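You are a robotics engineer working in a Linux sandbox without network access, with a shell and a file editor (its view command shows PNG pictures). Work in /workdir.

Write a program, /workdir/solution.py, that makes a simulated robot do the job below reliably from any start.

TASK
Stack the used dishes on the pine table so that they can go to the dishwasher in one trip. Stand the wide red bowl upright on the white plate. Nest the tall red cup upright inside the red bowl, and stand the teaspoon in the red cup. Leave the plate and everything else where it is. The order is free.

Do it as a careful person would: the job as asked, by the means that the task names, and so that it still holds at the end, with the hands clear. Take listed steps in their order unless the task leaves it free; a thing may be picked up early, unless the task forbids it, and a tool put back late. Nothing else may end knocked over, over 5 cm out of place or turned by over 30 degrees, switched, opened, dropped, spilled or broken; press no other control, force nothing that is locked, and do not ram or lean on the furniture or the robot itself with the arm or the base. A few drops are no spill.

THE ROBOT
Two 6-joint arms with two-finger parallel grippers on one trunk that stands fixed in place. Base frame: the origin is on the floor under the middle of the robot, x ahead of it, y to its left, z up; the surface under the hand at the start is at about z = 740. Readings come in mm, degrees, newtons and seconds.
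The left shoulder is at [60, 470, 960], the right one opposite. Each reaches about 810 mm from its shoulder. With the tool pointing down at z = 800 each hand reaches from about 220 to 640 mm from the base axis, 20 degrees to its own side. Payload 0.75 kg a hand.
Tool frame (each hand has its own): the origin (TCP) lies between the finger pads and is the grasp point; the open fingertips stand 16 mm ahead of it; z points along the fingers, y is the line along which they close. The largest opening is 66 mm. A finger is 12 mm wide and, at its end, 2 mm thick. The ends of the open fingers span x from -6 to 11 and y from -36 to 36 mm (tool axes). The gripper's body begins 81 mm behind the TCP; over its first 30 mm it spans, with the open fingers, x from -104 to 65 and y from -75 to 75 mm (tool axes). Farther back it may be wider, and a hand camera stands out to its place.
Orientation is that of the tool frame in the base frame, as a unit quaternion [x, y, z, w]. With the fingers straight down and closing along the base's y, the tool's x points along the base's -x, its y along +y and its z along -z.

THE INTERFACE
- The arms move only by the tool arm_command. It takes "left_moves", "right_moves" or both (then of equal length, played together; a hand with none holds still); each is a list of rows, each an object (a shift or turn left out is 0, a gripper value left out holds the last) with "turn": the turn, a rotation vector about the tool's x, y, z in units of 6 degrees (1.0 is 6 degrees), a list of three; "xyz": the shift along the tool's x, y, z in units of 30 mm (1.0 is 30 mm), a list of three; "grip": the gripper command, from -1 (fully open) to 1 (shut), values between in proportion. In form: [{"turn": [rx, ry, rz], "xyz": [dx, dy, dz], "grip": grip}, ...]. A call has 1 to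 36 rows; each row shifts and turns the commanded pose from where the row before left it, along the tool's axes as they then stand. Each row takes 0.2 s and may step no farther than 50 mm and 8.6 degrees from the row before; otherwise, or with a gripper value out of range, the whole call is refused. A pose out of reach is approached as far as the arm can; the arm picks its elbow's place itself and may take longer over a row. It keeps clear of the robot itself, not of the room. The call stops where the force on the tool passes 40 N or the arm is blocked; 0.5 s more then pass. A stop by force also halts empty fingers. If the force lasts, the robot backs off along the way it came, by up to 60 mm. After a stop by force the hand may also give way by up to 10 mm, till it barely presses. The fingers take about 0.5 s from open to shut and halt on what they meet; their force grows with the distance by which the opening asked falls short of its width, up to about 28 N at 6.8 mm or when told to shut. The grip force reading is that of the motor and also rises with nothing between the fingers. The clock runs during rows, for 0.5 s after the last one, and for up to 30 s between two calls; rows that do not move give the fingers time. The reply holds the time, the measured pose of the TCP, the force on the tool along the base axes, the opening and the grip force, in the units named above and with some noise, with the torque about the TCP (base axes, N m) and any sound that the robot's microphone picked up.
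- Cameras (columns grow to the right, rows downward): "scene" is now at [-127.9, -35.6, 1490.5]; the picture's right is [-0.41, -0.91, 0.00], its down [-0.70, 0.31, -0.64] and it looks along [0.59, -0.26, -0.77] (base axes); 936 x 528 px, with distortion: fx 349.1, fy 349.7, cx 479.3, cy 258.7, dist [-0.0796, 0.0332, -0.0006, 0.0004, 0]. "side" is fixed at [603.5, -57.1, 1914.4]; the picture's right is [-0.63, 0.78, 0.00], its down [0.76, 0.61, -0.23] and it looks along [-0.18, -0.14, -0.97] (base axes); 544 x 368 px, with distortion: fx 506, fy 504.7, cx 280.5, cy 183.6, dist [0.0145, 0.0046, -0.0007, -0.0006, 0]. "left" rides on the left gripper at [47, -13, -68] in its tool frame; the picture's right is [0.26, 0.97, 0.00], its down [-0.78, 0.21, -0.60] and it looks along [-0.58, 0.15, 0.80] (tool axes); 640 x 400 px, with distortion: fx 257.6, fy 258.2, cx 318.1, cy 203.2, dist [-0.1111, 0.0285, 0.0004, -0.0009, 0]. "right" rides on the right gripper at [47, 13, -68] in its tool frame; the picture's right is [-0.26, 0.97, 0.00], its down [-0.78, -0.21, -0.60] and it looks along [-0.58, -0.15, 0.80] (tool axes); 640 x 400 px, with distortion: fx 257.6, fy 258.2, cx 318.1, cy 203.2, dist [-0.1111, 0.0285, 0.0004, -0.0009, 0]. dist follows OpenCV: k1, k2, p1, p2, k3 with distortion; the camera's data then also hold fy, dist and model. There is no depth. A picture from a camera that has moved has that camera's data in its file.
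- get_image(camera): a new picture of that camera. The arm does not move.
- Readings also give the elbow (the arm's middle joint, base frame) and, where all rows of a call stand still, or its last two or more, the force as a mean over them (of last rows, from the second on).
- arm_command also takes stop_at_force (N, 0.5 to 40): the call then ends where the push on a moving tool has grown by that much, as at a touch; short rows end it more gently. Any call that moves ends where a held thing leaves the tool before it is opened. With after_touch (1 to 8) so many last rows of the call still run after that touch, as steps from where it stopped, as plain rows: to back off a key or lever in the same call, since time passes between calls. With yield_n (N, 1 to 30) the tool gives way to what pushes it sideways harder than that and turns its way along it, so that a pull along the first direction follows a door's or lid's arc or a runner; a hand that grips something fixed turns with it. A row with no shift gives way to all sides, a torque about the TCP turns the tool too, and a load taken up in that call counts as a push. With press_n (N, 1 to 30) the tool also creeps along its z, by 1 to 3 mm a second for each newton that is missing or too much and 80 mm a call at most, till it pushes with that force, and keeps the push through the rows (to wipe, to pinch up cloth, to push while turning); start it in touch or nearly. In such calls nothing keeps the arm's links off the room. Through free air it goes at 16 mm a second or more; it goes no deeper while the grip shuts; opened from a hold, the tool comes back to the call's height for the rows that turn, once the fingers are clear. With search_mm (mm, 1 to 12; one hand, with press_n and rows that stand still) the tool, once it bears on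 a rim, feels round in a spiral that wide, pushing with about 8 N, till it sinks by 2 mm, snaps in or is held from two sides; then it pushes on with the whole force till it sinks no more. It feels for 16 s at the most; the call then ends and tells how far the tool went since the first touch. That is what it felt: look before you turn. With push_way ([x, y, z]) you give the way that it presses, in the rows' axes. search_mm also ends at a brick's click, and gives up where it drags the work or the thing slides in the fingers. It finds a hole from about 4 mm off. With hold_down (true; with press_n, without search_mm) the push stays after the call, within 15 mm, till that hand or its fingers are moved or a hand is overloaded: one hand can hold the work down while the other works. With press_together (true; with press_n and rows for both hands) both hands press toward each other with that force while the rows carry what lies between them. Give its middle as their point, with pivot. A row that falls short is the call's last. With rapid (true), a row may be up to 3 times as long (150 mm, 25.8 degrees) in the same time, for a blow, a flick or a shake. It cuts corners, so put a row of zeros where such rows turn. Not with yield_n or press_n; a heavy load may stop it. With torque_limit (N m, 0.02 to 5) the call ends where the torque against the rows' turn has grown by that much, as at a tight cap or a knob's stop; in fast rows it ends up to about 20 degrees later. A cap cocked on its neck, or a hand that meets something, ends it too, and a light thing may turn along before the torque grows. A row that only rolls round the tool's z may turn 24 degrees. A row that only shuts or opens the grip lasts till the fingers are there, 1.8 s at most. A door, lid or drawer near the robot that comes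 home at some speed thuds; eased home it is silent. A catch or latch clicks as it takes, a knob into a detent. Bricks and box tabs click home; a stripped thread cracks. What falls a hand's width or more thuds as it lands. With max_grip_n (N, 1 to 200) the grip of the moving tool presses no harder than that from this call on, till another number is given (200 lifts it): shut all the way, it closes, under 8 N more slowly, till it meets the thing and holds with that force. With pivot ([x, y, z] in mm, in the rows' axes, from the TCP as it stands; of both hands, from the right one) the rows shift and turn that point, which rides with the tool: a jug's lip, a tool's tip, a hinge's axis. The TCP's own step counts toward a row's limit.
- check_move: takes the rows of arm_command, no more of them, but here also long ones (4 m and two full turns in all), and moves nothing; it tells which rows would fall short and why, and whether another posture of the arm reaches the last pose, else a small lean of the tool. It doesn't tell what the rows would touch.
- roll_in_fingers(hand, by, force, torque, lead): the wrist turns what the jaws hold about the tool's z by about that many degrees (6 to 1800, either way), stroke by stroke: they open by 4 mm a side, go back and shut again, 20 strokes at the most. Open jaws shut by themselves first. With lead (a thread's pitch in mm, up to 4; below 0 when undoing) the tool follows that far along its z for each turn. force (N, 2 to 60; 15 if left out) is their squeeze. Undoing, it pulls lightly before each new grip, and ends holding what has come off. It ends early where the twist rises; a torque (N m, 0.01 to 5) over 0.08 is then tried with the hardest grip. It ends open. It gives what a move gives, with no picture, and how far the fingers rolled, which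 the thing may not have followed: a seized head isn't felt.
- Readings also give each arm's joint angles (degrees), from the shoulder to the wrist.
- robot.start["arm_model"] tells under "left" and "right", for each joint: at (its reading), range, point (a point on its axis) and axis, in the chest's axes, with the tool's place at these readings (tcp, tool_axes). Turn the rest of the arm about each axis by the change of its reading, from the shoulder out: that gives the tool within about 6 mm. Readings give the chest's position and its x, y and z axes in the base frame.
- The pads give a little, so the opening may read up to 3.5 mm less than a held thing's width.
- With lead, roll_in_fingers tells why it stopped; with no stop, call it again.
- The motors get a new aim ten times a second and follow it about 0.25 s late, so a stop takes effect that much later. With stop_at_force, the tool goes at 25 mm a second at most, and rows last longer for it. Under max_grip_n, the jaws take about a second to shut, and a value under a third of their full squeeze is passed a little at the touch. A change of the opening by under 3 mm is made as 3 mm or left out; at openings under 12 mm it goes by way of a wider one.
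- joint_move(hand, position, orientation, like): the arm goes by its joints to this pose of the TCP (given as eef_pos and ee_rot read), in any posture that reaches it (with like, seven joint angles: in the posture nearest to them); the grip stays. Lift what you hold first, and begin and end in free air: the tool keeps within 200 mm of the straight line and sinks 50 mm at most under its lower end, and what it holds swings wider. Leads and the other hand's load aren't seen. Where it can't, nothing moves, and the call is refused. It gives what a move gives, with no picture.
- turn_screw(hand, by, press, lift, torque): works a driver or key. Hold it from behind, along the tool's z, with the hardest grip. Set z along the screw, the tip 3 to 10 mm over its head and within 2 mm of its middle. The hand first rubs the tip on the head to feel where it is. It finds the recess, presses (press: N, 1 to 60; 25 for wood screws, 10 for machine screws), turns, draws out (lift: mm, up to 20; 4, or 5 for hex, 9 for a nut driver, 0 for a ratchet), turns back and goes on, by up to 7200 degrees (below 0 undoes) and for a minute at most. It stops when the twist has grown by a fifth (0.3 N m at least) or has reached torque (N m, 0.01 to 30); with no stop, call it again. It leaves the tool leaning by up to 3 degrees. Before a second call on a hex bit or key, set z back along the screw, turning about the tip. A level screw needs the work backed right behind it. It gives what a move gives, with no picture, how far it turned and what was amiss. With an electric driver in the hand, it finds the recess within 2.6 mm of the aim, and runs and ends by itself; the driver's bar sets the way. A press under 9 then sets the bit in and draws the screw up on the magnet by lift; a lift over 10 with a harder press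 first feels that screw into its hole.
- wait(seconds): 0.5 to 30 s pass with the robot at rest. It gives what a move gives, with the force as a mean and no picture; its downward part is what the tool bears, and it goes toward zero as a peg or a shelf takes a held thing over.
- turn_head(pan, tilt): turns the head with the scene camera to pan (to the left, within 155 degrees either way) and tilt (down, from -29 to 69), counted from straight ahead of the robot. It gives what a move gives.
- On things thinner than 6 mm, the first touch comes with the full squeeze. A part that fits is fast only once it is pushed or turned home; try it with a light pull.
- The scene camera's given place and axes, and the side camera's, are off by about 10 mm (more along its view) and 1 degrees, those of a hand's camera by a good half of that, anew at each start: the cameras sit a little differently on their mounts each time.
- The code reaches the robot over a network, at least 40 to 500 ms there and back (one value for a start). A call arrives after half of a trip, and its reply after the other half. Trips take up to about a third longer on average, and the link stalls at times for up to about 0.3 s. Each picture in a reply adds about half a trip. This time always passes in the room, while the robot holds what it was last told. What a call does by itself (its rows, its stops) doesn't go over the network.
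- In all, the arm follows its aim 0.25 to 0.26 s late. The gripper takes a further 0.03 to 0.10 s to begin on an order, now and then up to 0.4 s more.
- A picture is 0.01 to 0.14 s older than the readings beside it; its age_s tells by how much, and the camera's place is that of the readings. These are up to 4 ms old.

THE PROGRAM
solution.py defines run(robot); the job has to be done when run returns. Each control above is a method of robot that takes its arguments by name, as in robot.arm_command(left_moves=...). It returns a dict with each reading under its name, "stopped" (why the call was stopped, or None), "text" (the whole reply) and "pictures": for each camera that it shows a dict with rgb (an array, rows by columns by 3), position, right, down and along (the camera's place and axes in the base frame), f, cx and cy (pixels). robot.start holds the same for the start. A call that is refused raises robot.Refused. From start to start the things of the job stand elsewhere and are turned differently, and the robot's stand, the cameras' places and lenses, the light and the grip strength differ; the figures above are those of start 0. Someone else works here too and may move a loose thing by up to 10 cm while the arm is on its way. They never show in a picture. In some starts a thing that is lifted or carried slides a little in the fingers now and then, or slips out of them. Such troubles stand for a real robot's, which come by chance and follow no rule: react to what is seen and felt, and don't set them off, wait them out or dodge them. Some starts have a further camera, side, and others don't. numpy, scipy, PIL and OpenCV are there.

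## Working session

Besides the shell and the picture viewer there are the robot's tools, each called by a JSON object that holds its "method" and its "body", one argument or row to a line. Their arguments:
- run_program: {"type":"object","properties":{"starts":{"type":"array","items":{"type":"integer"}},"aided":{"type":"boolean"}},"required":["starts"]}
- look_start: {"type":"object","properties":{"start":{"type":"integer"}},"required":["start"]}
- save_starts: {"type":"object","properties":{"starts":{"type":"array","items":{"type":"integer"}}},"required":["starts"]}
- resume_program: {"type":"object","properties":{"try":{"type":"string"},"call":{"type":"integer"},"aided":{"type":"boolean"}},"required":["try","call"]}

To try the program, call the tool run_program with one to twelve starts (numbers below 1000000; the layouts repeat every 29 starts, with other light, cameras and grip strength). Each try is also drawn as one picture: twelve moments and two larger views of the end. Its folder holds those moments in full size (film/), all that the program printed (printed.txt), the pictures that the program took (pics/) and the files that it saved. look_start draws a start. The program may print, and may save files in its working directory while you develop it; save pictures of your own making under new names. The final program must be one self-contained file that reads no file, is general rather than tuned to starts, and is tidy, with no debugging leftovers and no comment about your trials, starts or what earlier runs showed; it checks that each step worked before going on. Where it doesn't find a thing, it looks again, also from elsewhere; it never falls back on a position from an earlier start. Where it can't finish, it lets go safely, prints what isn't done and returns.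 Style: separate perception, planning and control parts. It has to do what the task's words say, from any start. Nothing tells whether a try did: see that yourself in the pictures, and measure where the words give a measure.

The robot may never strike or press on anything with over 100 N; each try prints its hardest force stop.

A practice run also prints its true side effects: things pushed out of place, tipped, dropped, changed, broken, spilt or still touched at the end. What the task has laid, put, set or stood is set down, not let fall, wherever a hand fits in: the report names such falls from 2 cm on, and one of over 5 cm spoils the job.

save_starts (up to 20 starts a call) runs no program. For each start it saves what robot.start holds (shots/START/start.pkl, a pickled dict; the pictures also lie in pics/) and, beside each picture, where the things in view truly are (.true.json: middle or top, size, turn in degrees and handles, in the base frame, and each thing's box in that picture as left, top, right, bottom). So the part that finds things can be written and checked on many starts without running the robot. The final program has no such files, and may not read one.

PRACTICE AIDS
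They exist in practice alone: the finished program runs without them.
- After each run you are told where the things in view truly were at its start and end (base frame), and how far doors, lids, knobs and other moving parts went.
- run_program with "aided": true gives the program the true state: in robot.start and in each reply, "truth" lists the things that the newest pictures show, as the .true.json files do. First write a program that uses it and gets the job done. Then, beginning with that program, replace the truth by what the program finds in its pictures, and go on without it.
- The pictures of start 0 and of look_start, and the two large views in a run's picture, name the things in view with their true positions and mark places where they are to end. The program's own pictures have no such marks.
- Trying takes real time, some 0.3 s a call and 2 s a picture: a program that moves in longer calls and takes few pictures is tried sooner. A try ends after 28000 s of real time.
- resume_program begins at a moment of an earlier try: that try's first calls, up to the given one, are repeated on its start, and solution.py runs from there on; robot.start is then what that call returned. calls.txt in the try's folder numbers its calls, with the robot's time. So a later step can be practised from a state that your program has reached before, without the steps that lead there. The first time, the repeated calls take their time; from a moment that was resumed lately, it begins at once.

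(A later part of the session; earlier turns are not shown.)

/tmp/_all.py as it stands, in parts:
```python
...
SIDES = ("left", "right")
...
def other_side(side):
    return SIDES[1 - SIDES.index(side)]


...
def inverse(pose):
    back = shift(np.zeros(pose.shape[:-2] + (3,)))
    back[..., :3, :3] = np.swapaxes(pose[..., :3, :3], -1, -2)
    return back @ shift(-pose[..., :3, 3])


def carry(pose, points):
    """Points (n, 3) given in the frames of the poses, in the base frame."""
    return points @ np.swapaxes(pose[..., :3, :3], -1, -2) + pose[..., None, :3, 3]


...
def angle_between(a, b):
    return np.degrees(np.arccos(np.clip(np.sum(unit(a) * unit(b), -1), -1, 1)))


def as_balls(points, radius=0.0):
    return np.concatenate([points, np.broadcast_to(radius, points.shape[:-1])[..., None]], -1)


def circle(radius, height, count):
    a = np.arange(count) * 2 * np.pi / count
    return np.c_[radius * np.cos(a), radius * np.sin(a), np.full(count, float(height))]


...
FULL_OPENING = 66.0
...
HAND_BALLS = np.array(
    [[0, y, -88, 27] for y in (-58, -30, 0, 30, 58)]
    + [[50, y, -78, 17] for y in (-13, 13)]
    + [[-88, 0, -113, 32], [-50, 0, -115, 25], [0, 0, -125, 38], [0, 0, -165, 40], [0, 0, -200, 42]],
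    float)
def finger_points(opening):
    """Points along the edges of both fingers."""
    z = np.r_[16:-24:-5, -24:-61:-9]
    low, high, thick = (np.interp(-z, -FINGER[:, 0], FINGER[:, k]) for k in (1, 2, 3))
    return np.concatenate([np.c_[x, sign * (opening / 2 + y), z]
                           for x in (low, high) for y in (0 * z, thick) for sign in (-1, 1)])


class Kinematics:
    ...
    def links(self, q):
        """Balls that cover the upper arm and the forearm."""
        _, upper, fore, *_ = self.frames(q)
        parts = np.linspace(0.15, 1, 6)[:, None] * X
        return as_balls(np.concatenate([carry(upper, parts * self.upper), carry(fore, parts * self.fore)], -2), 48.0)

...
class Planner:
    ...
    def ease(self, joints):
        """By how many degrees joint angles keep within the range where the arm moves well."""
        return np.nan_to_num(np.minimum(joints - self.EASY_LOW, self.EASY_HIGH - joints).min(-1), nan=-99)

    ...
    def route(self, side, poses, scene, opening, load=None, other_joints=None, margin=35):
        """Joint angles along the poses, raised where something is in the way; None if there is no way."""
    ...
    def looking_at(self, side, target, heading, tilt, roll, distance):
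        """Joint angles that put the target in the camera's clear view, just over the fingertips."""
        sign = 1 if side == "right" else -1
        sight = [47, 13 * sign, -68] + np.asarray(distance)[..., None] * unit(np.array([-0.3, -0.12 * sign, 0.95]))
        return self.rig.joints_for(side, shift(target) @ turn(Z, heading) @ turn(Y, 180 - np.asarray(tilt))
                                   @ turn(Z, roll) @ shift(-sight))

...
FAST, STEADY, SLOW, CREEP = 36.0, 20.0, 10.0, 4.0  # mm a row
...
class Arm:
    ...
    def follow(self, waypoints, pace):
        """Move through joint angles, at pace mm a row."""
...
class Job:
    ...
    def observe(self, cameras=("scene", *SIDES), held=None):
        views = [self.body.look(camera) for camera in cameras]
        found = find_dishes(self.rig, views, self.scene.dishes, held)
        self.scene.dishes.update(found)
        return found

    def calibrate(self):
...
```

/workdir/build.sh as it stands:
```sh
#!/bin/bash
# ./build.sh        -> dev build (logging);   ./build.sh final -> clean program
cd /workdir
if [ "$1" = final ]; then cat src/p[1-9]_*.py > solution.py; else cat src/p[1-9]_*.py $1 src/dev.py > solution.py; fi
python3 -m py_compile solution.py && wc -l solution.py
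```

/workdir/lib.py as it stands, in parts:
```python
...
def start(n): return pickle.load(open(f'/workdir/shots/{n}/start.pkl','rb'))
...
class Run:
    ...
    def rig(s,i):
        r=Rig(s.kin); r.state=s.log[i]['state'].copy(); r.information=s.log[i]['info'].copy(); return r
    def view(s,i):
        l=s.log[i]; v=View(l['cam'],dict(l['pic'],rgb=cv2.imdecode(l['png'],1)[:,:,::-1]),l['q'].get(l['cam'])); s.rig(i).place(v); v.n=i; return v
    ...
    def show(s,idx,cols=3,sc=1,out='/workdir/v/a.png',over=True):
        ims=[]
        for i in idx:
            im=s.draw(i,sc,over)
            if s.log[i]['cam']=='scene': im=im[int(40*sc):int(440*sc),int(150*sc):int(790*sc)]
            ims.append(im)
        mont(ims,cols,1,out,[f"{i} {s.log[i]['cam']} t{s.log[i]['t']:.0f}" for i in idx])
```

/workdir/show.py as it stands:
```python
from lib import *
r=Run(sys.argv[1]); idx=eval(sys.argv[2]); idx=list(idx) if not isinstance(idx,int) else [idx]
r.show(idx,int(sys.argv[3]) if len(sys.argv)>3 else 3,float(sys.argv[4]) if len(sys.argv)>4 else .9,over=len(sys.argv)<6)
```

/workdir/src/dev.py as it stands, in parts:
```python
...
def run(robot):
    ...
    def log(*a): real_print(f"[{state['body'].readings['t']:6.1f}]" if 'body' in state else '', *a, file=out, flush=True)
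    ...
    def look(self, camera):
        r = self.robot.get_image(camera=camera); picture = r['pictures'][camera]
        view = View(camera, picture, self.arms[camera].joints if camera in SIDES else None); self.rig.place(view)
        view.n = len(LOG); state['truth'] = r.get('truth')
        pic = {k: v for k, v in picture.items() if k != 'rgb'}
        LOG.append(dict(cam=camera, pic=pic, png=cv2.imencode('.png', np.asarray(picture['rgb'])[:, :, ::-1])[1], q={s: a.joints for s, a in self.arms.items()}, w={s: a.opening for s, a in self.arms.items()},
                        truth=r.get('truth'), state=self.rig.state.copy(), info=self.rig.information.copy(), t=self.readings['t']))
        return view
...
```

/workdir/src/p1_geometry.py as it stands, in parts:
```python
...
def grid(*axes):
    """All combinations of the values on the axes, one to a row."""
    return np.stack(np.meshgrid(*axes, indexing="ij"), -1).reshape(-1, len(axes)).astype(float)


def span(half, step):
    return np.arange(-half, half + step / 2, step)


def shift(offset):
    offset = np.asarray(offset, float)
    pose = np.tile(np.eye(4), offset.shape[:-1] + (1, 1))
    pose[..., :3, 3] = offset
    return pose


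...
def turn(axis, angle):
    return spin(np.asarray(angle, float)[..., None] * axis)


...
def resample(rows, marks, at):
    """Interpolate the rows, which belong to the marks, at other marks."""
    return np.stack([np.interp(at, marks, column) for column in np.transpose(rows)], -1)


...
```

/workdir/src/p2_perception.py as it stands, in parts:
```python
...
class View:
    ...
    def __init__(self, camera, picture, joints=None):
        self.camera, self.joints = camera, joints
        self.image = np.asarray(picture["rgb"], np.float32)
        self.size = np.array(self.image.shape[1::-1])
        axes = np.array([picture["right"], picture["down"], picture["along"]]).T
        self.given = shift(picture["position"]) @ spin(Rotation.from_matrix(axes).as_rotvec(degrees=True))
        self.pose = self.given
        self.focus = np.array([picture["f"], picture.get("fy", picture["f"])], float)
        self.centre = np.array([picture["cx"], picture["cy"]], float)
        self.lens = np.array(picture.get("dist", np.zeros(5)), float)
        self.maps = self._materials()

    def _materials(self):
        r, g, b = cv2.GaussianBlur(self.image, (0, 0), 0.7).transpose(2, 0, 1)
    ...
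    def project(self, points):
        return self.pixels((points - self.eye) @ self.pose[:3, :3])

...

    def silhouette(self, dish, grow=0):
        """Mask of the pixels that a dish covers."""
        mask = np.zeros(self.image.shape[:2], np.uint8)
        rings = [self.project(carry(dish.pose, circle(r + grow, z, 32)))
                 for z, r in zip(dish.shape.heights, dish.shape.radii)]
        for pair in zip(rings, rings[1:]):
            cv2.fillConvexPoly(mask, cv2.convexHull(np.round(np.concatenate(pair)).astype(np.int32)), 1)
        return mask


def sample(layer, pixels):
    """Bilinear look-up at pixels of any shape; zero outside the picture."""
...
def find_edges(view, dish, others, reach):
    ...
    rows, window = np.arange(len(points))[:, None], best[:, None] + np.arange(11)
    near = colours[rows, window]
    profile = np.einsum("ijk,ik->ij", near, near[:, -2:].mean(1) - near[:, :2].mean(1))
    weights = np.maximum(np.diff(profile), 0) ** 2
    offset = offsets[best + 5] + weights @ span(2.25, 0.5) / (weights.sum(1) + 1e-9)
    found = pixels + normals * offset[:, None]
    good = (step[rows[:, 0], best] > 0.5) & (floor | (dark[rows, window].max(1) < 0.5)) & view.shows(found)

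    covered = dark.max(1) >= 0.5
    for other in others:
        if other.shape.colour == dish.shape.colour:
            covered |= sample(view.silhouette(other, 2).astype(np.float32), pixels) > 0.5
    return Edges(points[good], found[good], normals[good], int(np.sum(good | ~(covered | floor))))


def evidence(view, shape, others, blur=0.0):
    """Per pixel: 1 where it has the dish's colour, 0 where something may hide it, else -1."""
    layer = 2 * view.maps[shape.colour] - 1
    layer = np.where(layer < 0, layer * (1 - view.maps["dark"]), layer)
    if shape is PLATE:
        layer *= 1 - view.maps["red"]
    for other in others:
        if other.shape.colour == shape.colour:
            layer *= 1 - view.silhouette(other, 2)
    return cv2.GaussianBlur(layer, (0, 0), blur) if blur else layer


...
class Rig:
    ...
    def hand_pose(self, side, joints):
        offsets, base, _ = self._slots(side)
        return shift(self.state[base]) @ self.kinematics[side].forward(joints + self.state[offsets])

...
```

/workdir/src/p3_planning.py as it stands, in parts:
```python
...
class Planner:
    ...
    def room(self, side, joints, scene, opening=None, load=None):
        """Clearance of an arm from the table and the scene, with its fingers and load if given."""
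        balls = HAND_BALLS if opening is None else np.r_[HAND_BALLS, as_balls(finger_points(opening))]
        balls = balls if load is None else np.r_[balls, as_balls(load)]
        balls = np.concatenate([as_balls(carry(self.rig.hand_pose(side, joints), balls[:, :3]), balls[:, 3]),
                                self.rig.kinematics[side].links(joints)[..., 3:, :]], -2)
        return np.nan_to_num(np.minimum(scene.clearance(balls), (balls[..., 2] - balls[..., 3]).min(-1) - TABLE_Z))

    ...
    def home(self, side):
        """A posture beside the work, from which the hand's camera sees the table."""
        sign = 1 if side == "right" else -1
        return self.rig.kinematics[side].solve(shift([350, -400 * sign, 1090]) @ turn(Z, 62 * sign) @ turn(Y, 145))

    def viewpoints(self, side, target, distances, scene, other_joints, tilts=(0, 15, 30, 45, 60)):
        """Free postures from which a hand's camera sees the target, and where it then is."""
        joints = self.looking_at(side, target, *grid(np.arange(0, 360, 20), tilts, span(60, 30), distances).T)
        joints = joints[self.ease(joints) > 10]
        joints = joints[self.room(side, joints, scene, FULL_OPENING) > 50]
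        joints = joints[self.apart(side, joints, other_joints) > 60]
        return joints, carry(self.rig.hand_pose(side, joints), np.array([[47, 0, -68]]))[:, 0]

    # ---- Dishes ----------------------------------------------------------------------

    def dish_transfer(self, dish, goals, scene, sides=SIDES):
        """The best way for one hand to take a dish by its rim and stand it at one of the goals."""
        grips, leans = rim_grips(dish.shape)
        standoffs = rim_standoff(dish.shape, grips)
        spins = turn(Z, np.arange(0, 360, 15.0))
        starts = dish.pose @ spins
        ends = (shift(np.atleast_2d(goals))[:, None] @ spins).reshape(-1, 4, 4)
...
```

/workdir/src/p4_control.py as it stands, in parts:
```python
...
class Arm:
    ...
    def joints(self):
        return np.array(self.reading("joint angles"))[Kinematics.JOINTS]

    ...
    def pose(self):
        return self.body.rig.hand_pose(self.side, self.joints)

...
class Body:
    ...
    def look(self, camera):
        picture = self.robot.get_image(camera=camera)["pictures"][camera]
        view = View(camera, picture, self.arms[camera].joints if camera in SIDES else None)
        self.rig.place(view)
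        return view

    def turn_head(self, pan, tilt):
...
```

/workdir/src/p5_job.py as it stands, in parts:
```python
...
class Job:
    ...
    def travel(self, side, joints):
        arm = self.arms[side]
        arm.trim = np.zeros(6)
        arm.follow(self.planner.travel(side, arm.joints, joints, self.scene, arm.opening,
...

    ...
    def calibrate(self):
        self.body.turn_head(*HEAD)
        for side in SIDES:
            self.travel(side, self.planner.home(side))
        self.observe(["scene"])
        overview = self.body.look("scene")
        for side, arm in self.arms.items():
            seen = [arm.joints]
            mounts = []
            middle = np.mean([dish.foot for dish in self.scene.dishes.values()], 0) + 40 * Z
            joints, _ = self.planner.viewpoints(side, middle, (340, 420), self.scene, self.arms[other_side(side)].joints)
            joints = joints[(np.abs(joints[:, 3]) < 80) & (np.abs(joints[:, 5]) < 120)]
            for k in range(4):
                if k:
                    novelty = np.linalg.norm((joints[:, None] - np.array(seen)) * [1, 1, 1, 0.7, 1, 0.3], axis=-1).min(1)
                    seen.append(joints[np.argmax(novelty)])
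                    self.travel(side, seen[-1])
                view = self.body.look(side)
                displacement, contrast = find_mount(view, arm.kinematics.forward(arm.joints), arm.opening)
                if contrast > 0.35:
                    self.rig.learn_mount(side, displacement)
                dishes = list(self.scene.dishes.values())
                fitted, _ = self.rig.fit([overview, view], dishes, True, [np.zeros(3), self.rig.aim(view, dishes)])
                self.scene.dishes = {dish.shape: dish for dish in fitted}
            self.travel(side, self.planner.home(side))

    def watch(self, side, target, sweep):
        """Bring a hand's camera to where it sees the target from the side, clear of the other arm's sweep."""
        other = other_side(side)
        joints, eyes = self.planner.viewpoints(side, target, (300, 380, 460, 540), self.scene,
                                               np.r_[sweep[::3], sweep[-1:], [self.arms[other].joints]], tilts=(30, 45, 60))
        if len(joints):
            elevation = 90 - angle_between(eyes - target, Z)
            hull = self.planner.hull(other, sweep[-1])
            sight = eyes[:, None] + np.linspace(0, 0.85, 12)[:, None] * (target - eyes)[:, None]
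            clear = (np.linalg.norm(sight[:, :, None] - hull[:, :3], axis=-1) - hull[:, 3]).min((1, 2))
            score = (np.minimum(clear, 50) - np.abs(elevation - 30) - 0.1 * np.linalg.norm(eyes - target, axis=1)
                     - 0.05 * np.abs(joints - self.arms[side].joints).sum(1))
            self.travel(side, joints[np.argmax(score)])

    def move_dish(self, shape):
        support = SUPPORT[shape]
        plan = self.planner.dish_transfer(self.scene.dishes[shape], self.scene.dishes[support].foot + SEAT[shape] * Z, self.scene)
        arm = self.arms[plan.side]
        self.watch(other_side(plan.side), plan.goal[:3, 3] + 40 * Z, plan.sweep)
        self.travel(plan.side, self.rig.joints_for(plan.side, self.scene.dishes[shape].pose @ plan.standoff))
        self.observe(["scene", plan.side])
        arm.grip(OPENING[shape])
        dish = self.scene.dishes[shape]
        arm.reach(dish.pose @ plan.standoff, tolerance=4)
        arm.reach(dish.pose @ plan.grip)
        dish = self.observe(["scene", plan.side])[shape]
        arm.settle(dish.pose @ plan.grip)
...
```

View /workdir/v/a.png

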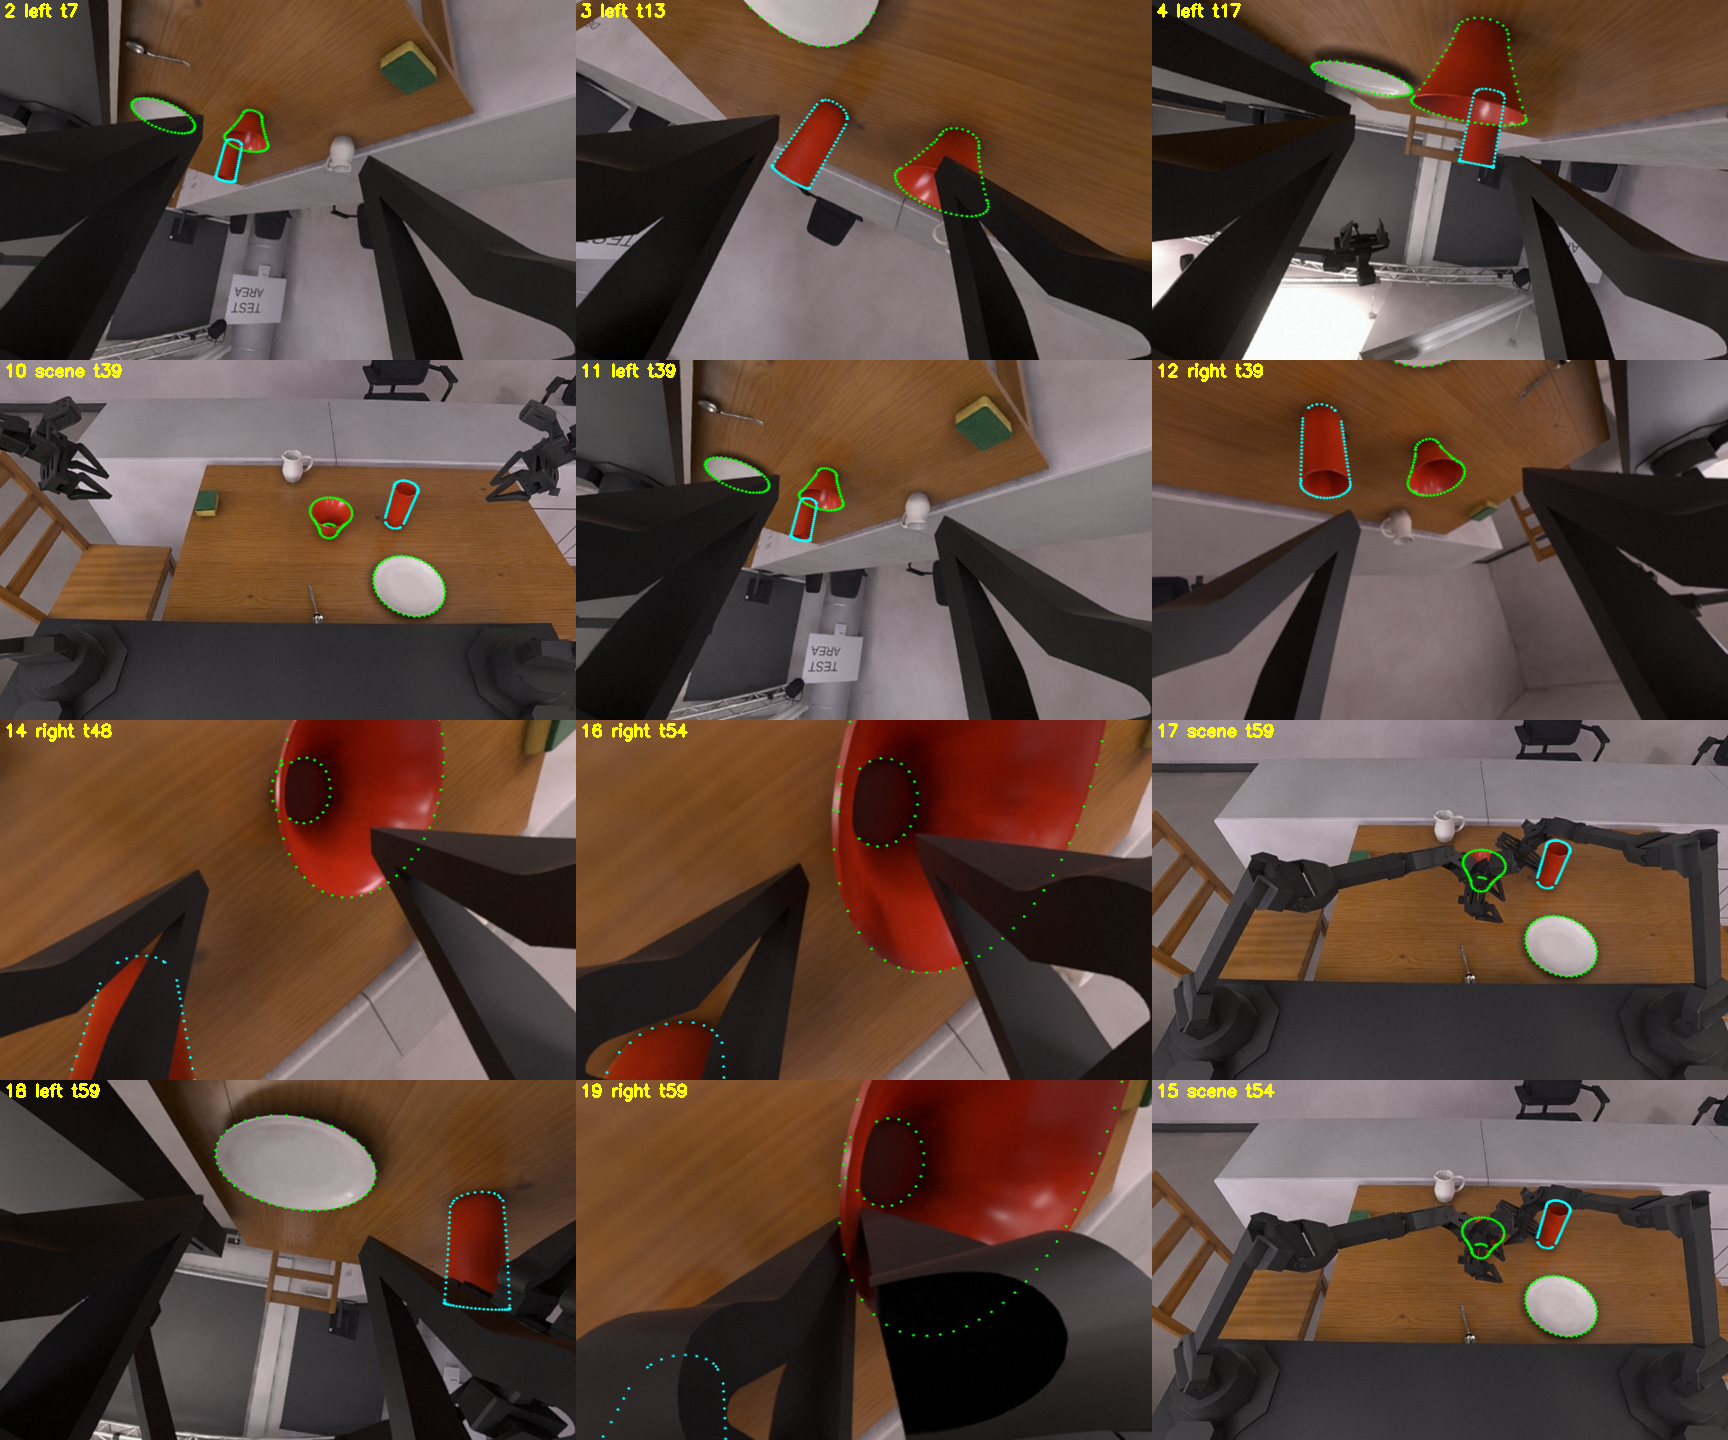

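```bash
cd /workdir; python3 - <<'EOF'
p=open('src/p2_perception.py').read()
p=p.replace('''    def silhouette(self, dish, grow=0):''','''    def mark_robot(self, balls, solids=()):
        """Note which pixels the robot may cover, given as balls and as the corners of convex solids."""
        mask = np.zeros(self.image.shape[:2], np.uint8)
        depths = (balls[:, :3] - self.eye) @ self.pose[:3, 2]
        for pixel, depth, radius in zip(self.project(balls[:, :3]), depths, balls[:, 3]):
            if depth > 1.5 * radius:
                cv2.circle(mask, tuple(pixel.astype(int)), int(self.focus[0] * radius / depth), 1, -1)
        for corners in solids:
            cv2.fillConvexPoly(mask, cv2.convexHull(self.project(corners).astype(np.int32)), 1)
        self.maps["robot"] = np.maximum(self.maps["dark"], cv2.dilate(mask, np.ones((5, 5))))

    def silhouette(self, dish, grow=0):''')
p=p.replace('''        self.maps = self._materials()
''','''        self.maps = self._materials()
        self.maps["robot"] = self.maps["dark"]
''')
p=p.replace('''    covered = dark.max(1) >= 0.5
''','''    covered = sample(view.maps["robot"], line).max(1) >= 0.5
''')
p=p.replace('''layer * (1 - view.maps["dark"]), layer)''','''layer * (1 - view.maps["robot"]), layer)''')
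open('src/p2_perception.py','w').write(p)

p=open('src/p4_control.py').read()
p=p.replace('''        self.rig.place(view)
        return view
''','''        return self.place(view)

    def place(self, view):
        self.rig.place(view)
        balls, fingers = [], []
        for side, arm in self.arms.items():
            balls.append(self.rig.kinematics[side].links(arm.joints))
            if side != view.camera:
                balls.append(as_balls(carry(arm.pose, HAND_BALLS[:, :3]), HAND_BALLS[:, 3]))
            points = finger_points(arm.opening)
            for finger in (points[points[:, 1] * sign >= 0] for sign in (-1, 1)):
                if (carry(inverse(view.pose) @ arm.pose, finger)[:, 2] > 0).all() or side == view.camera:
                    fingers.append(carry(arm.pose, finger))
        view.mark_robot(np.concatenate(balls), fingers)
        return view
''')
open('src/p4_control.py','w').write(p)

p=open('src/dev.py').read()
p=p.replace("if camera in SIDES else None); self.rig.place(view)","if camera in SIDES else None); self.place(view)")
open('src/dev.py','w').write(p)

p=open('src/p3_planning.py').read()
p=p.replace("joints = joints[self.room(side, joints, scene, FULL_OPENING) > 50]","joints = joints[self.room(side, joints, scene, FULL_OPENING) > 80]")
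p=p.replace('''    # ---- Dishes ---''','''    def unblocked(self, side, joints, eyes, target):
        """How far an arm keeps from the lines of sight to the target; joints or eyes may be many."""
        hull = self.hull(side, joints)[..., None, :]
        sight = eyes[..., None, None, :] + np.linspace(0, 0.9, 20)[:, None] * (target - eyes)[..., None, None, :]
        return (np.linalg.norm(sight - hull[..., :3], axis=-1) - hull[..., 3]).min((-1, -2))

    def lookout(self, side, joints, target, sweep, scene, head, spots):
        """A posture that shows the target from the side, clear of the other arm's sweep and of the head's view."""
        options, eyes = self.viewpoints(side, target, (320, 400, 480, 560), scene, sweep, tilts=(30, 45, 60))
        if not len(options):
            return self.home(side)
        score = (np.minimum(self.unblocked(other_side(side), sweep[-1], eyes, target), 50)
                 + 0.4 * sum(np.minimum(self.unblocked(side, options, head, spot), 60) for spot in spots)
                 - np.abs(60 - angle_between(eyes - target, Z)) - 0.08 * np.linalg.norm(eyes - target, axis=1)
                 - 0.05 * np.abs(options - joints).sum(1))
        return options[np.argmax(score)]

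    # ---- Dishes ---''')
open('src/p3_planning.py','w').write(p)

p=open('src/p5_job.py').read()
a=p.index('    def watch('); b=p.index('    def move_dish')
p=p[:a]+'''    def watch(self, side, target, sweep, spots):
        sweep = np.r_[[self.arms[other_side(side)].joints], sweep[::3], sweep[-1:]]
        self.travel(side, self.planner.lookout(side, self.arms[side].joints, target, sweep, self.scene, self.head, spots))

'''+p[b:]
p=p.replace("plan.goal[:3, 3] + 40 * Z, plan.sweep)","plan.goal[:3, 3] + 40 * Z, plan.sweep, [plan.goal[:3, 3] + 40 * Z, self.scene.dishes[shape].foot + 40 * Z])")
p=p.replace('''        overview = self.body.look("scene")
''','''        overview = self.body.look("scene")
        self.head = overview.eye
''')
p=p.replace("joints = joints[(np.abs(joints[:, 3]) < 80) & (np.abs(joints[:, 5]) < 120)]","joints = joints[(np.abs(joints[:, 3]) < 70) & (np.abs(joints[:, 5]) < 110) & (self.rig.hand_pose(side, joints)[:, 2, 3] > 980)]")
p=p.replace("for k in range(4):\n                if k:","for k in range(3):\n                if k:")
p=p.replace("(340, 420), self.scene","(380, 460), self.scene")
open('src/p5_job.py','w').write(p)
EOF
./build.sh
```

```text
1139 solution.py
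```

{"method": "run_program", "body": {
  "starts": [0,1,2],
  "aided": true
}}

```text
start 0: the program ran to its end; ended at 132 s after 133 calls; force stops 0; side effects: none; picture: runs/009_start0/film.png
truly, at the start (base frame, mm): red bowl middle [544.0, -100.0, 785.0], turned -105.0 degrees; side plate middle [333.0, -312.0, 750.0], turned -75.0 degrees; red cup middle [590.0, -322.0, 813.0], turned -136.0 degrees; teaspoon middle [269.0, -46.0, 747.0], turned -169.0 degrees; sponge middle [655.0, 310.0, 756.0]
truly, at the end (base frame, mm): red bowl middle [337.0, -307.0, 791.0], turned -59.0 degrees; side plate middle [333.0, -312.0, 750.0], turned -75.0 degrees; red cup middle [337.0, -306.0, 839.0], turned -132.0 degrees; teaspoon middle [269.0, -46.0, 747.0], turned -169.0 degrees

start 1: the program ran to its end; ended at 158 s after 134 calls; force stops 0; side effects: none; picture: runs/009_start1/film.png
truly, at the start (base frame, mm): red bowl middle [632.0, 217.0, 785.0], turned -43.0 degrees; side plate middle [328.0, 75.0, 750.0], turned 107.0 degrees; red cup middle [478.0, -157.0, 813.0], turned -155.0 degrees; teaspoon middle [297.0, 295.0, 747.0], turned 36.0 degrees
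truly, at the end (base frame, mm): red bowl middle [333.0, 76.0, 791.0], turned -91.0 degrees; side plate middle [328.0, 75.0, 750.0], turned 107.0 degrees; red cup middle [334.0, 72.0, 839.0], turned -145.0 degrees; teaspoon middle [297.0, 295.0, 747.0], turned 36.0 degrees

start 2: the program ran to its end; ended at 138 s after 140 calls; force stops 0; side effects: none; picture: runs/009_start2/film.png
truly, at the start (base frame, mm): red bowl middle [587.0, -100.0, 785.0], turned -85.0 degrees; side plate middle [320.0, -115.0, 750.0], turned 180.0 degrees; red cup middle [499.0, -239.0, 813.0], turned 36.0 degrees; teaspoon middle [277.0, 72.0, 747.0], turned 88.0 degrees
truly, at the end (base frame, mm): red bowl middle [325.0, -115.0, 791.0], turned -135.0 degrees; side plate middle [320.0, -115.0, 750.0], turned 180.0 degrees; red cup middle [322.0, -115.0, 838.0], turned 42.0 degrees; teaspoon middle [277.0, 72.0, 747.0], turned 88.0 degrees
```

```bash
cd /workdir; sed -n '/move_dish bowl/,$p' runs/009_start0/out.txt | sed -E 's/\| plate [^|]*//' | cut -c1-200
```

```text
[  29.3] move_dish bowl
[  29.3] watch left
[  33.8]       l pace36 at [347.   34.3 990.2] off [-2.2  4.2 -4.2] 1.4deg F [-11.7, 11.7, -1.7] w 65.9
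[  37.0]       r pace36 at [ 525.8 -187.5  874.3] off [-2.2 -1.8  2.5] 0.5deg F [-14.3, -7.7, 2.7] w 65.9
[  37.0]    fit ['s11', 'r12'] L  | bowl [ 543.7 -102.9  740.1] t0.2 210/222 err[-0.4 -3.  -0.4] T0 | cup [ 588.4 -325.6  739.4] t0.2 123/125 err[-1.8 -3.5 -0.6] T0
[  38.9]    right grip 44.0 -> 44.0 0.1 [ 525.1 -183.8  873.9]
[  39.8]       r pace10 at [ 525.4 -185.7  870.9] off [ 0.   0.7 -0.7] 0.6deg F [6.5, 3.5, 2.8] w 44.0
[  41.6]       r pace10 at [ 532.  -162.5  820.2] off [-0.8 -3.9  1.2] 0.7deg F [-14.1, -8.5, 4.4] w 44.0
[  42.5]       r pace10 at [ 533.3 -158.5  818.9] off [ 0.5  0.1 -0.1] 0.3deg F [-14.3, -7.3, 5.1] w 44.0
[  42.5]    fit ['s13', 'r14'] L  | bowl [ 543.7 -102.8  740.1] t0.2 186/201 err[-0.4 -2.9 -0.4] T0 | cup [ 589.1 -326.3  739.4] t0.2 96/99 err[-1.1 -4.2 -0.6] T0
[  44.4]    right grip 0 -> 3.4 27.8 [ 533.8 -156.9  818.9]
[  45.6]       r pace10 at [ 531.3 -158.3  821.4] off [ -2.5  -1.4 -22.5] 1.8deg F [-2.0, -1.5, -8.7] w 3.4
[  46.6]       r pace10 at [ 533.4 -155.8  837.4] off [-0.4  1.1 -6.5] 0.5deg F [8.6, 3.9, -8.6] w 3.4
[  47.5]       r pace10 at [ 533.1 -156.5  842.4] off [-0.7  0.4 -1.5] 0.4deg F [6.0, 2.9, -8.1] w 3.4
[  47.5]    fit ['s15', 'l16', 'r17'] L  | bowl [545.4 -99.6 766.8] t2.1 239/271 err[-1.2 -3.2  0.2] T2 | cup [ 588.9 -327.   739.4] t0.2 150/170 err[-1.4 -4.9 -0.6] T0
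[  52.4]       r pace20 at [ 368.3 -355.6  860.8] off [4.2 5.6 8.5] 1.3deg F [13.3, 2.6, -5.4] w 3.4
[  52.4]    fit ['s18', 'l19', 'r20'] L  | bowl [ 338.8 -307.7  784.4] t0.9 293/310 err[-1.5 -2.3  0.9] T1 | cup [ 589.6 -327.4  739.3] t0.2 247/256 err[-0.7 -5.3 -0.7] T0
[  54.6]       r pace10 at [ 362.6 -358.9  847.1] off [3.7 3.3 8.6] 1.3deg F [12.9, 2.1, -4.3] w 3.4
[  55.5]       r pace10 at [ 362.5 -360.7  846. ] off [3.7 1.5 7.5] 1.4deg F [5.6, 1.2, 0.8] w 3.4
[  56.3]       r pace10 at [ 361.6 -361.7  843.6] off [2.8 0.5 5.1] 1.4deg F [2.8, 1.2, 5.1] w 3.4
[  57.1]       r pace10 at [ 358.8 -363.   838.1] off [-0.1 -0.8 -0.4] 0.4deg F [-1.6, 1.8, 4.5] w 3.4
[  57.1]    fit ['s21', 'l22', 'r23'] L  | bowl [ 331.3 -313.9  761.3] t0.5 280/306 err[-2.  -2.2  0.8] T0 | cup [ 589.7 -327.5  739.2] t0.3 254/265 err[-0.6 -5.3 -0.8] T0
[  59.4]       r pace10 at [ 356.2 -363.4  825.1] off [-5.1 -2.1 -1.6] 1.1deg F [-11.2, -3.2, 4.1] w 3.4
[  60.3]       r pace10 at [ 361.  -362.3  825.7] off [-0.4 -1.  -1. ] 0.3deg F [-10.8, -2.3, 4.1] w 3.4
[  60.3]    fit ['s24', 'l25', 'r26'] L  | bowl [ 330.6 -315.4  748.8] t0.3 289/317 err[-1.5 -2.2  0.3] T0 | cup [ 590.  -327.5  739.1] t0.3 245/255 err[-0.4 -5.3 -0.9] T0
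[  62.4]       r pace4 at [ 361.9 -361.9  824.7] off [ 0.5 -0.7  1. ] 0.2deg F [-5.8, -0.8, 4.9] w 3.4
[  62.4]    fit ['s27', 'l28', 'r29'] L  | bowl [ 331.4 -315.5  747. ] t0.4 286/315 err[-1.8 -2.2  0.5] T0 | cup [ 589.8 -327.5  739. ] t0.3 245/255 err[-0.6 -5.3 -1. ] T0
[  64.4]       r pace4 at [ 362.4 -361.8  823.5] off [ 1.1 -0.6  2.8] 0.4deg F [-5.3, -1.6, 9.5] w 3.4
[  64.4]    fit ['s30', 'l31', 'r32'] L  | bowl [ 331.7 -315.1  746.6] t0.2 288/315 err[-2.4 -2.2  0.1] T0 | cup [ 589.7 -327.6  738.9] t0.3 245/255 err[-0.7 -5.4 -1.1] T0
[  66.5]       r pace4 at [ 362.9 -361.7  822.8] off [ 1.5 -0.4  5.1] 0.5deg F [-2.3, -3.1, 14.3] w 3.4
[  66.5]    fit ['s33', 'l34', 'r35'] L  | bowl [ 332.  -314.5  746.6] t0.8 292/313 err[-1.7 -3.   0.1] T1 | cup [ 589.8 -327.7  738.9] t0.3 245/255 err[-0.6 -5.5 -1.1] T0
[  68.5]       r pace4 at [ 364.4 -361.8  822.2] off [ 3.  -0.5  7.5] 0.7deg F [-3.1, -5.2, 20.6] w 3.5
[  68.5]    fit ['s36', 'l37', 'r38'] L  | bowl [ 332.4 -313.7  747.2] t2.1 287/308 err[-1.5 -2.9 -0.3] T2 | cup [ 590.  -327.6  738.9] t0.3 246/256 err[-0.4 -5.5 -1.2] T0
[  70.7]    right grip 44.0 -> 43.5 0.0 [ 364.5 -361.9  817. ]
[  72.9]       r pace10 at [ 371.1 -382.7  869.5] off [ -3.    0.7 -11.5] 1.6deg F [0.7, 0.6, -9.6] w 43.5
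[  74.0]    right grip 66.0 -> 65.9 0.0 [ 371.7 -384.   869.8]
[  76.0]       r pace36 at [ 349.1 -398.8 1088.9] off [ 1.7 -0.2 -6.9] 1.2deg F [2.5, 2.0, -7.7] w 65.9
[  79.1]       l pace36 at [ 356.1  393.6 1098.5] off [ 4.2 -4.  -0.7] 0.4deg F [12.3, 0.3, 5.1] w 65.9
[  79.1]    fit ['s39', 'l40', 'r41'] L  | bowl [ 332.  -313.5  746.5] t0.2 192/206 err[-1.8 -2.6  0. ] T0 | cup [ 588.5 -327.9  738.9] t0.4 420/429 err[-1.9 -5.7 -1.1] T0
[  79.1] move_dish cup
[  79.1] watch left
[  84.5]       l pace36 at [ 301.3 -106.9  927.6] off [ 2.4  4.4 -6.4] 1.5deg F [-8.4, 18.2, 1.0] w 65.9
[  87.1]       r pace36 at [ 557.2 -306.9  937.5] off [-1.1 -0.9  2.8] 0.4deg F [-20.6, -8.1, -3.9] w 65.9
[  87.1]    fit ['s42', 'r43'] L  | bowl [ 330.3 -311.9  747. ] t0.3 134/153 err[-3.6 -1.1  0.5] T0 | cup [ 588.7 -327.3  739.1] t0.4 269/273 err[-1.8 -5.2 -0.9] T0
[  89.2]    right grip 36.0 -> 36.0 0.1 [ 558.2 -306.3  936.7]
[  90.0]       r pace10 at [ 558.2 -306.3  936.7] off [-0.2 -0.9  1.8] 0.6deg F [-17.9, -8.4, -2.9] w 36.0
[  91.8]       r pace10 at [ 562.6 -305.5  884. ] off [2.1 1.1 9.1] 0.9deg F [2.4, 1.5, 5.7] w 36.0
[  92.7]       r pace10 at [ 561.6 -306.8  875.3] off [ 1.1 -0.2  0.4] 0.4deg F [0.4, 0.2, 4.2] w 36.0
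[  92.7]    fit ['s44', 'r45'] L  | bowl [ 330.1 -311.8  748. ] t0.3 133/152 err[-3.7 -1.   1.5] T0 | cup [ 589.1 -327.3  739.2] t0.4 207/213 err[-1.4 -5.  -0.8] T0
[  94.6]    right grip 0 -> 3.4 28.2 [ 560.9 -306.4  873.8]
[  95.8]       r pace10 at [ 558.5 -308.   884.3] off [ -2.4  -1.6 -14.6] 1.5deg F [-10.8, -3.2, -4.3] w 3.4
[  96.8]       r pace10 at [ 559.4 -306.7  887.8] off [ -1.5  -0.3 -11. ] 1.4deg F [4.5, 1.7, -5.2] w 3.4
[  97.7]       r pace10 at [ 561.4 -306.8  893.4] off [ 0.5 -0.3 -5.4] 0.6deg F [15.5, 5.8, -2.1] w 3.4
[  98.5]       r pace10 at [ 562.1 -306.2  900.7] off [1.2 0.3 1.9] 0.2deg F [24.2, 8.7, -1.9] w 3.4
[  98.5]    fit ['s46', 'l47', 'r48'] L  | cup [ 589.6 -326.8  766.5] t0.6 305/310 err[-2.1 -4.7  0.5] T0 | bowl [ 332.1 -312.9  746.6] t0.5 227/282 err[-2.2 -1.9  0.1] T0
[ 104.4]       r pace20 at [ 306.  -291.9  959.8] off [-1.3 -0.3 14. ] 3.0deg F [0.6, 0.3, 4.9] w 3.4
[ 104.4]    fit ['s49', 'l50', 'r51'] L  | cup [ 336.8 -309.3  829.4] t3.3 137/151 err[-3.9 -2.4  1.3] T3 | bowl [ 332.3 -313.   746. ] t0.3 246/301 err[-1.9 -2.  -0.5] T0
[ 107.2]       r pace10 at [ 307.2 -295.3  922.2] off [ 1.7  0.2 12.9] 2.7deg F [-0.5, 1.3, 6.3] w 3.4
[ 108.2]       r pace10 at [ 305.9 -295.5  911.2] off [ 0.4 -0.1  1.9] 0.7deg F [-6.4, -4.4, -0.8] w 3.4
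[ 108.2]    fit ['s52', 'l53', 'r54'] L  | cup [ 334.5 -315.   778.2] t0.8 124/142 err[-2.1 -4.2 -0.8] T0 | bowl [ 332.  -312.9  746.1] t0.0 210/262 err[-2.  -1.9 -0.4] T0
[ 110.3]       r pace10 at [ 305.7 -294.2  905.8] off [1.2 0.5 6.1] 0.9deg F [0.7, 1.1, 6.0] w 3.4
[ 111.2]       r pace10 at [ 304.5 -294.5  900.3] off [0.  0.2 0.7] 0.4deg F [-0.6, 1.5, 6.7] w 3.4
[ 111.2]    fit ['s55', 'l56', 'r57'] L  | cup [ 334.6 -317.3  765.2] t2.7 122/130 err[-1.4 -6.5 -1.9] T1 | bowl [ 331.6 -309.   746.2] t0.2 197/254 err[-2.5 -1.9 -0.3] T0
[ 113.2]       r pace4 at [ 304.6 -293.6  898.8] off [0.2 1.2 2.2] 0.5deg F [-1.0, -0.1, 12.7] w 3.4
[ 113.2]    fit ['s58', 'l59', 'r60'] L  | cup [ 334.3 -315.6  764.6] t2.2 115/128 err[-2.3 -5.3 -1.4] T1 | bowl [ 332.4 -308.3  746.1] t0.3 203/254 err[-2.8 -1.2 -0.4] T0
[ 115.3]       r pace4 at [ 304.8 -292.3  898. ] off [0.4 2.4 4.4] 0.9deg F [0.7, 3.7, 19.4] w 3.4
[ 115.3]    fit ['s61', 'l62', 'r63'] L  | cup [ 333.1 -311.8  764.9] t0.9 119/128 err[-2.3 -3.8 -1.1] T1 | bowl [ 332.8 -308.2  745.9] t0.1 203/254 err[-2.3 -1.1 -0.6] T0
[ 117.3]       r pace4 at [ 306.1 -290.7  897.7] off [1.7 4.  7.1] 1.5deg F [-1.1, 2.4, 23.3] w 3.4
[ 117.3]    fit ['s64', 'l65', 'r66'] L  | cup [ 334.3 -310.5  765.2] t1.1 122/129 err[-2.1 -3.2  0.1] T0 | bowl [ 333.9 -308.   746. ] t0.2 199/251 err[-2.2 -0.9 -0.5] T0
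[ 119.3]       r pace4 at [ 306.7 -289.4  896.4] off [2.2 5.4 8.8] 1.9deg F [0.0, 5.3, 27.7] w 3.4
[ 119.3]    fit ['s67', 'l68', 'r69'] L  | cup [ 335.5 -310.7  765. ] t2.1 121/129 err[-2.2 -2.1 -0.1] T1 | bowl [ 334.6 -307.7  746. ] t0.1 196/250 err[-2.5 -0.6 -0.5] T0
[ 121.6]    right grip 36.0 -> 36.4 0.2 [ 304.3 -293.6  887. ]
[ 123.8]       r pace10 at [ 301.4 -295.3  944.9] off [ -1.5  -0.9 -14.7] 1.8deg F [1.7, 0.8, -10.4] w 36.4
[ 124.9]    right grip 66.0 -> 65.9 0.1 [ 301.4 -295.1  946.4]
[ 126.9]       r pace36 at [ 349.  -397.7 1089.4] off [-0.3 -0.3 -6.5] 1.3deg F [3.1, 0.8, -7.0] w 65.9
[ 131.2]       l pace36 at [ 356.4  398.9 1098.3] off [ 4.5 -0.5 -1.7] 0.4deg F [13.5, 0.4, 4.4] w 65.9
[ 131.2]    fit ['s70', 'l71', 'r72'] L  | bowl [ 334.8 -307.6  746.1] t0.2 128/137 err[-2.3 -0.5 -0.4] T0 | cup [ 325.7 -301.4  764.6] t4.3 114/143 err[-6.3  2.5 -1.6] T1
[ 131.2] real time 200 pictures 73
```

View /workdir/runs/009_start0/film.png

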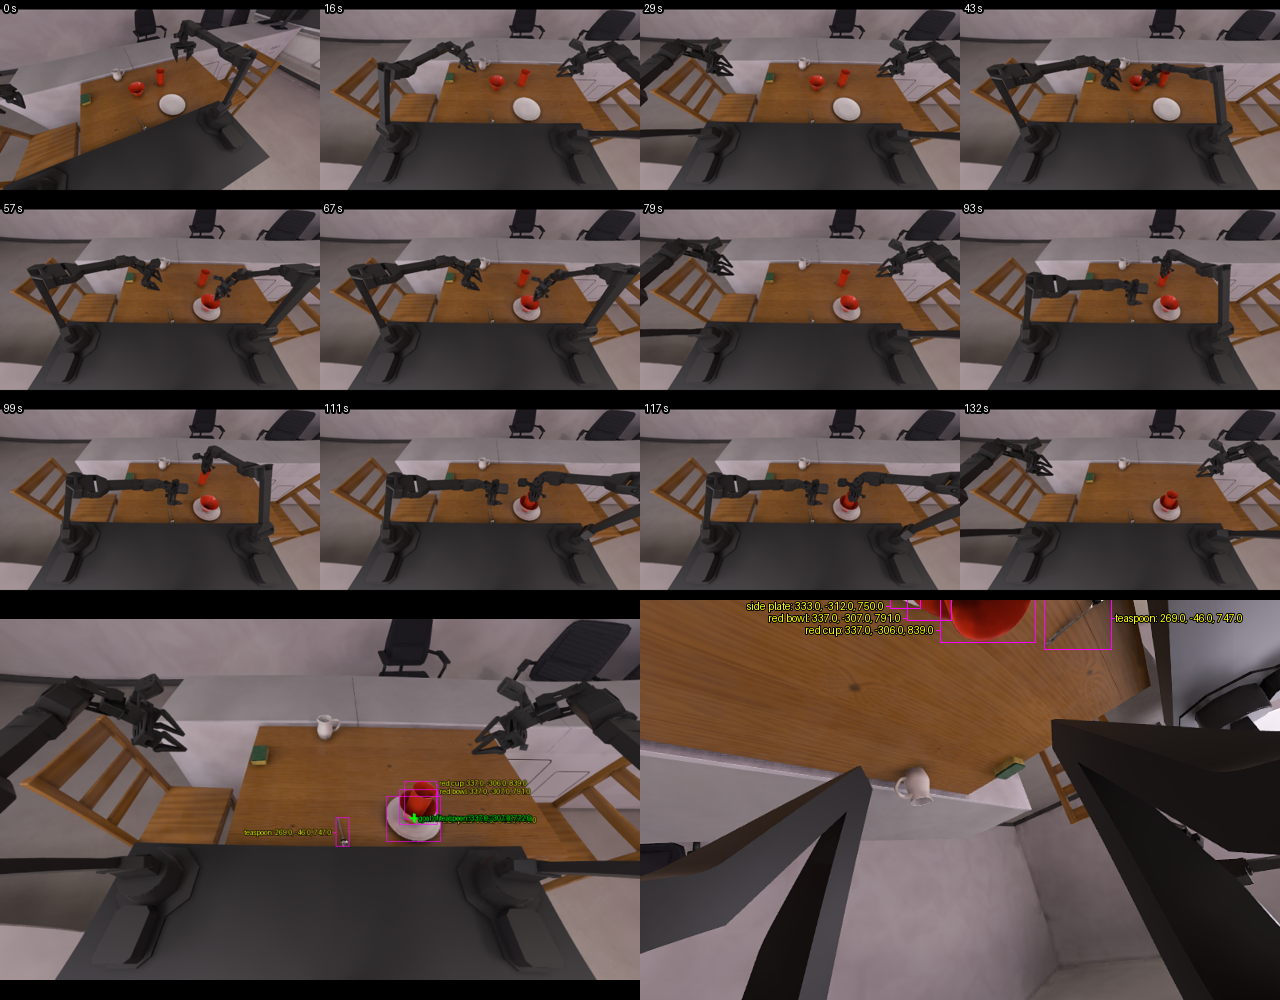

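```bash
cd /workdir
sed -i 's/^SEAT = .*/SEAT = {BOWL: 6.5, CUP: 19.0}  # height of a dish'"'"'s foot over the foot of its support/; s/^PLATE = .*/PLATE = Shape("plate", "white", (0, 7, 20), (60, 70, 99.7), 62, 6.5)/' src/p1_geometry.py
cat > src/x1.py <<'EOF'
def run(robot):
    job = Job(robot); job.calibrate(); job.observe()
    t = [t for t in robot.start['truth'] if t['name'] == 'teaspoon'][0]
    c = np.array(t['centre']); side = 'left'; arm = job.arms[side]
    S = shift([c[0], c[1], 740]) @ turn(Z, t['yaw'])
    for want in ([0, 0, 1], [0, 1, .45], [0, -1, .45], [1, 0, .8], [-1, 0, .8], [0, 1, 1], [0, -1, 1]):
        j = job.planner.looking_at(side, c, *grid(np.arange(0, 360, 10), np.arange(0, 70, 10), span(60, 30), [170, 200]).T)
        j = j[job.planner.ease(j) > 5]; j = j[job.planner.room(side, j, job.scene, 66) > 25]
        eyes = carry(job.rig.hand_pose(side, j), np.array([[47, -13, -68]]))[:, 0]
        k = np.argmin(angle_between(eyes - c, S[:3, :3] @ want))
        path = job.planner.route(side, job.rig.hand_pose(side, resample(np.array([arm.joints, j[k]]), [0, 1], np.linspace(0, 1, 41))), job.scene, 66, margin=20)
        if path is None: continue
        arm.follow(path, STEADY); job.observe([side])
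    job.travel(side, job.planner.home(side))
EOF
./build.sh src/x1.py
```

```text
1153 solution.py
```

{"method": "run_program", "body": {
  "starts": [5],
  "aided": true
}}

```text
start 5: the program ran to its end; ended at 130 s after 42 calls; force stops 0; side effects: none; picture: runs/010_start5/film.png
truly, at the start (base frame, mm): red bowl middle [531.0, -80.0, 785.0], turned 25.0 degrees; side plate middle [317.0, -145.0, 750.0], turned -86.0 degrees; red cup middle [481.0, -330.0, 813.0], turned -36.0 degrees; teaspoon middle [484.0, 187.0, 747.0], turned 12.0 degrees
truly, at the end (base frame, mm): red bowl middle [531.0, -80.0, 785.0], turned 25.0 degrees; side plate middle [317.0, -145.0, 750.0], turned -86.0 degrees; red cup middle [481.0, -330.0, 813.0], turned -36.0 degrees; teaspoon middle [484.0, 187.0, 747.0], turned 12.0 degrees
```

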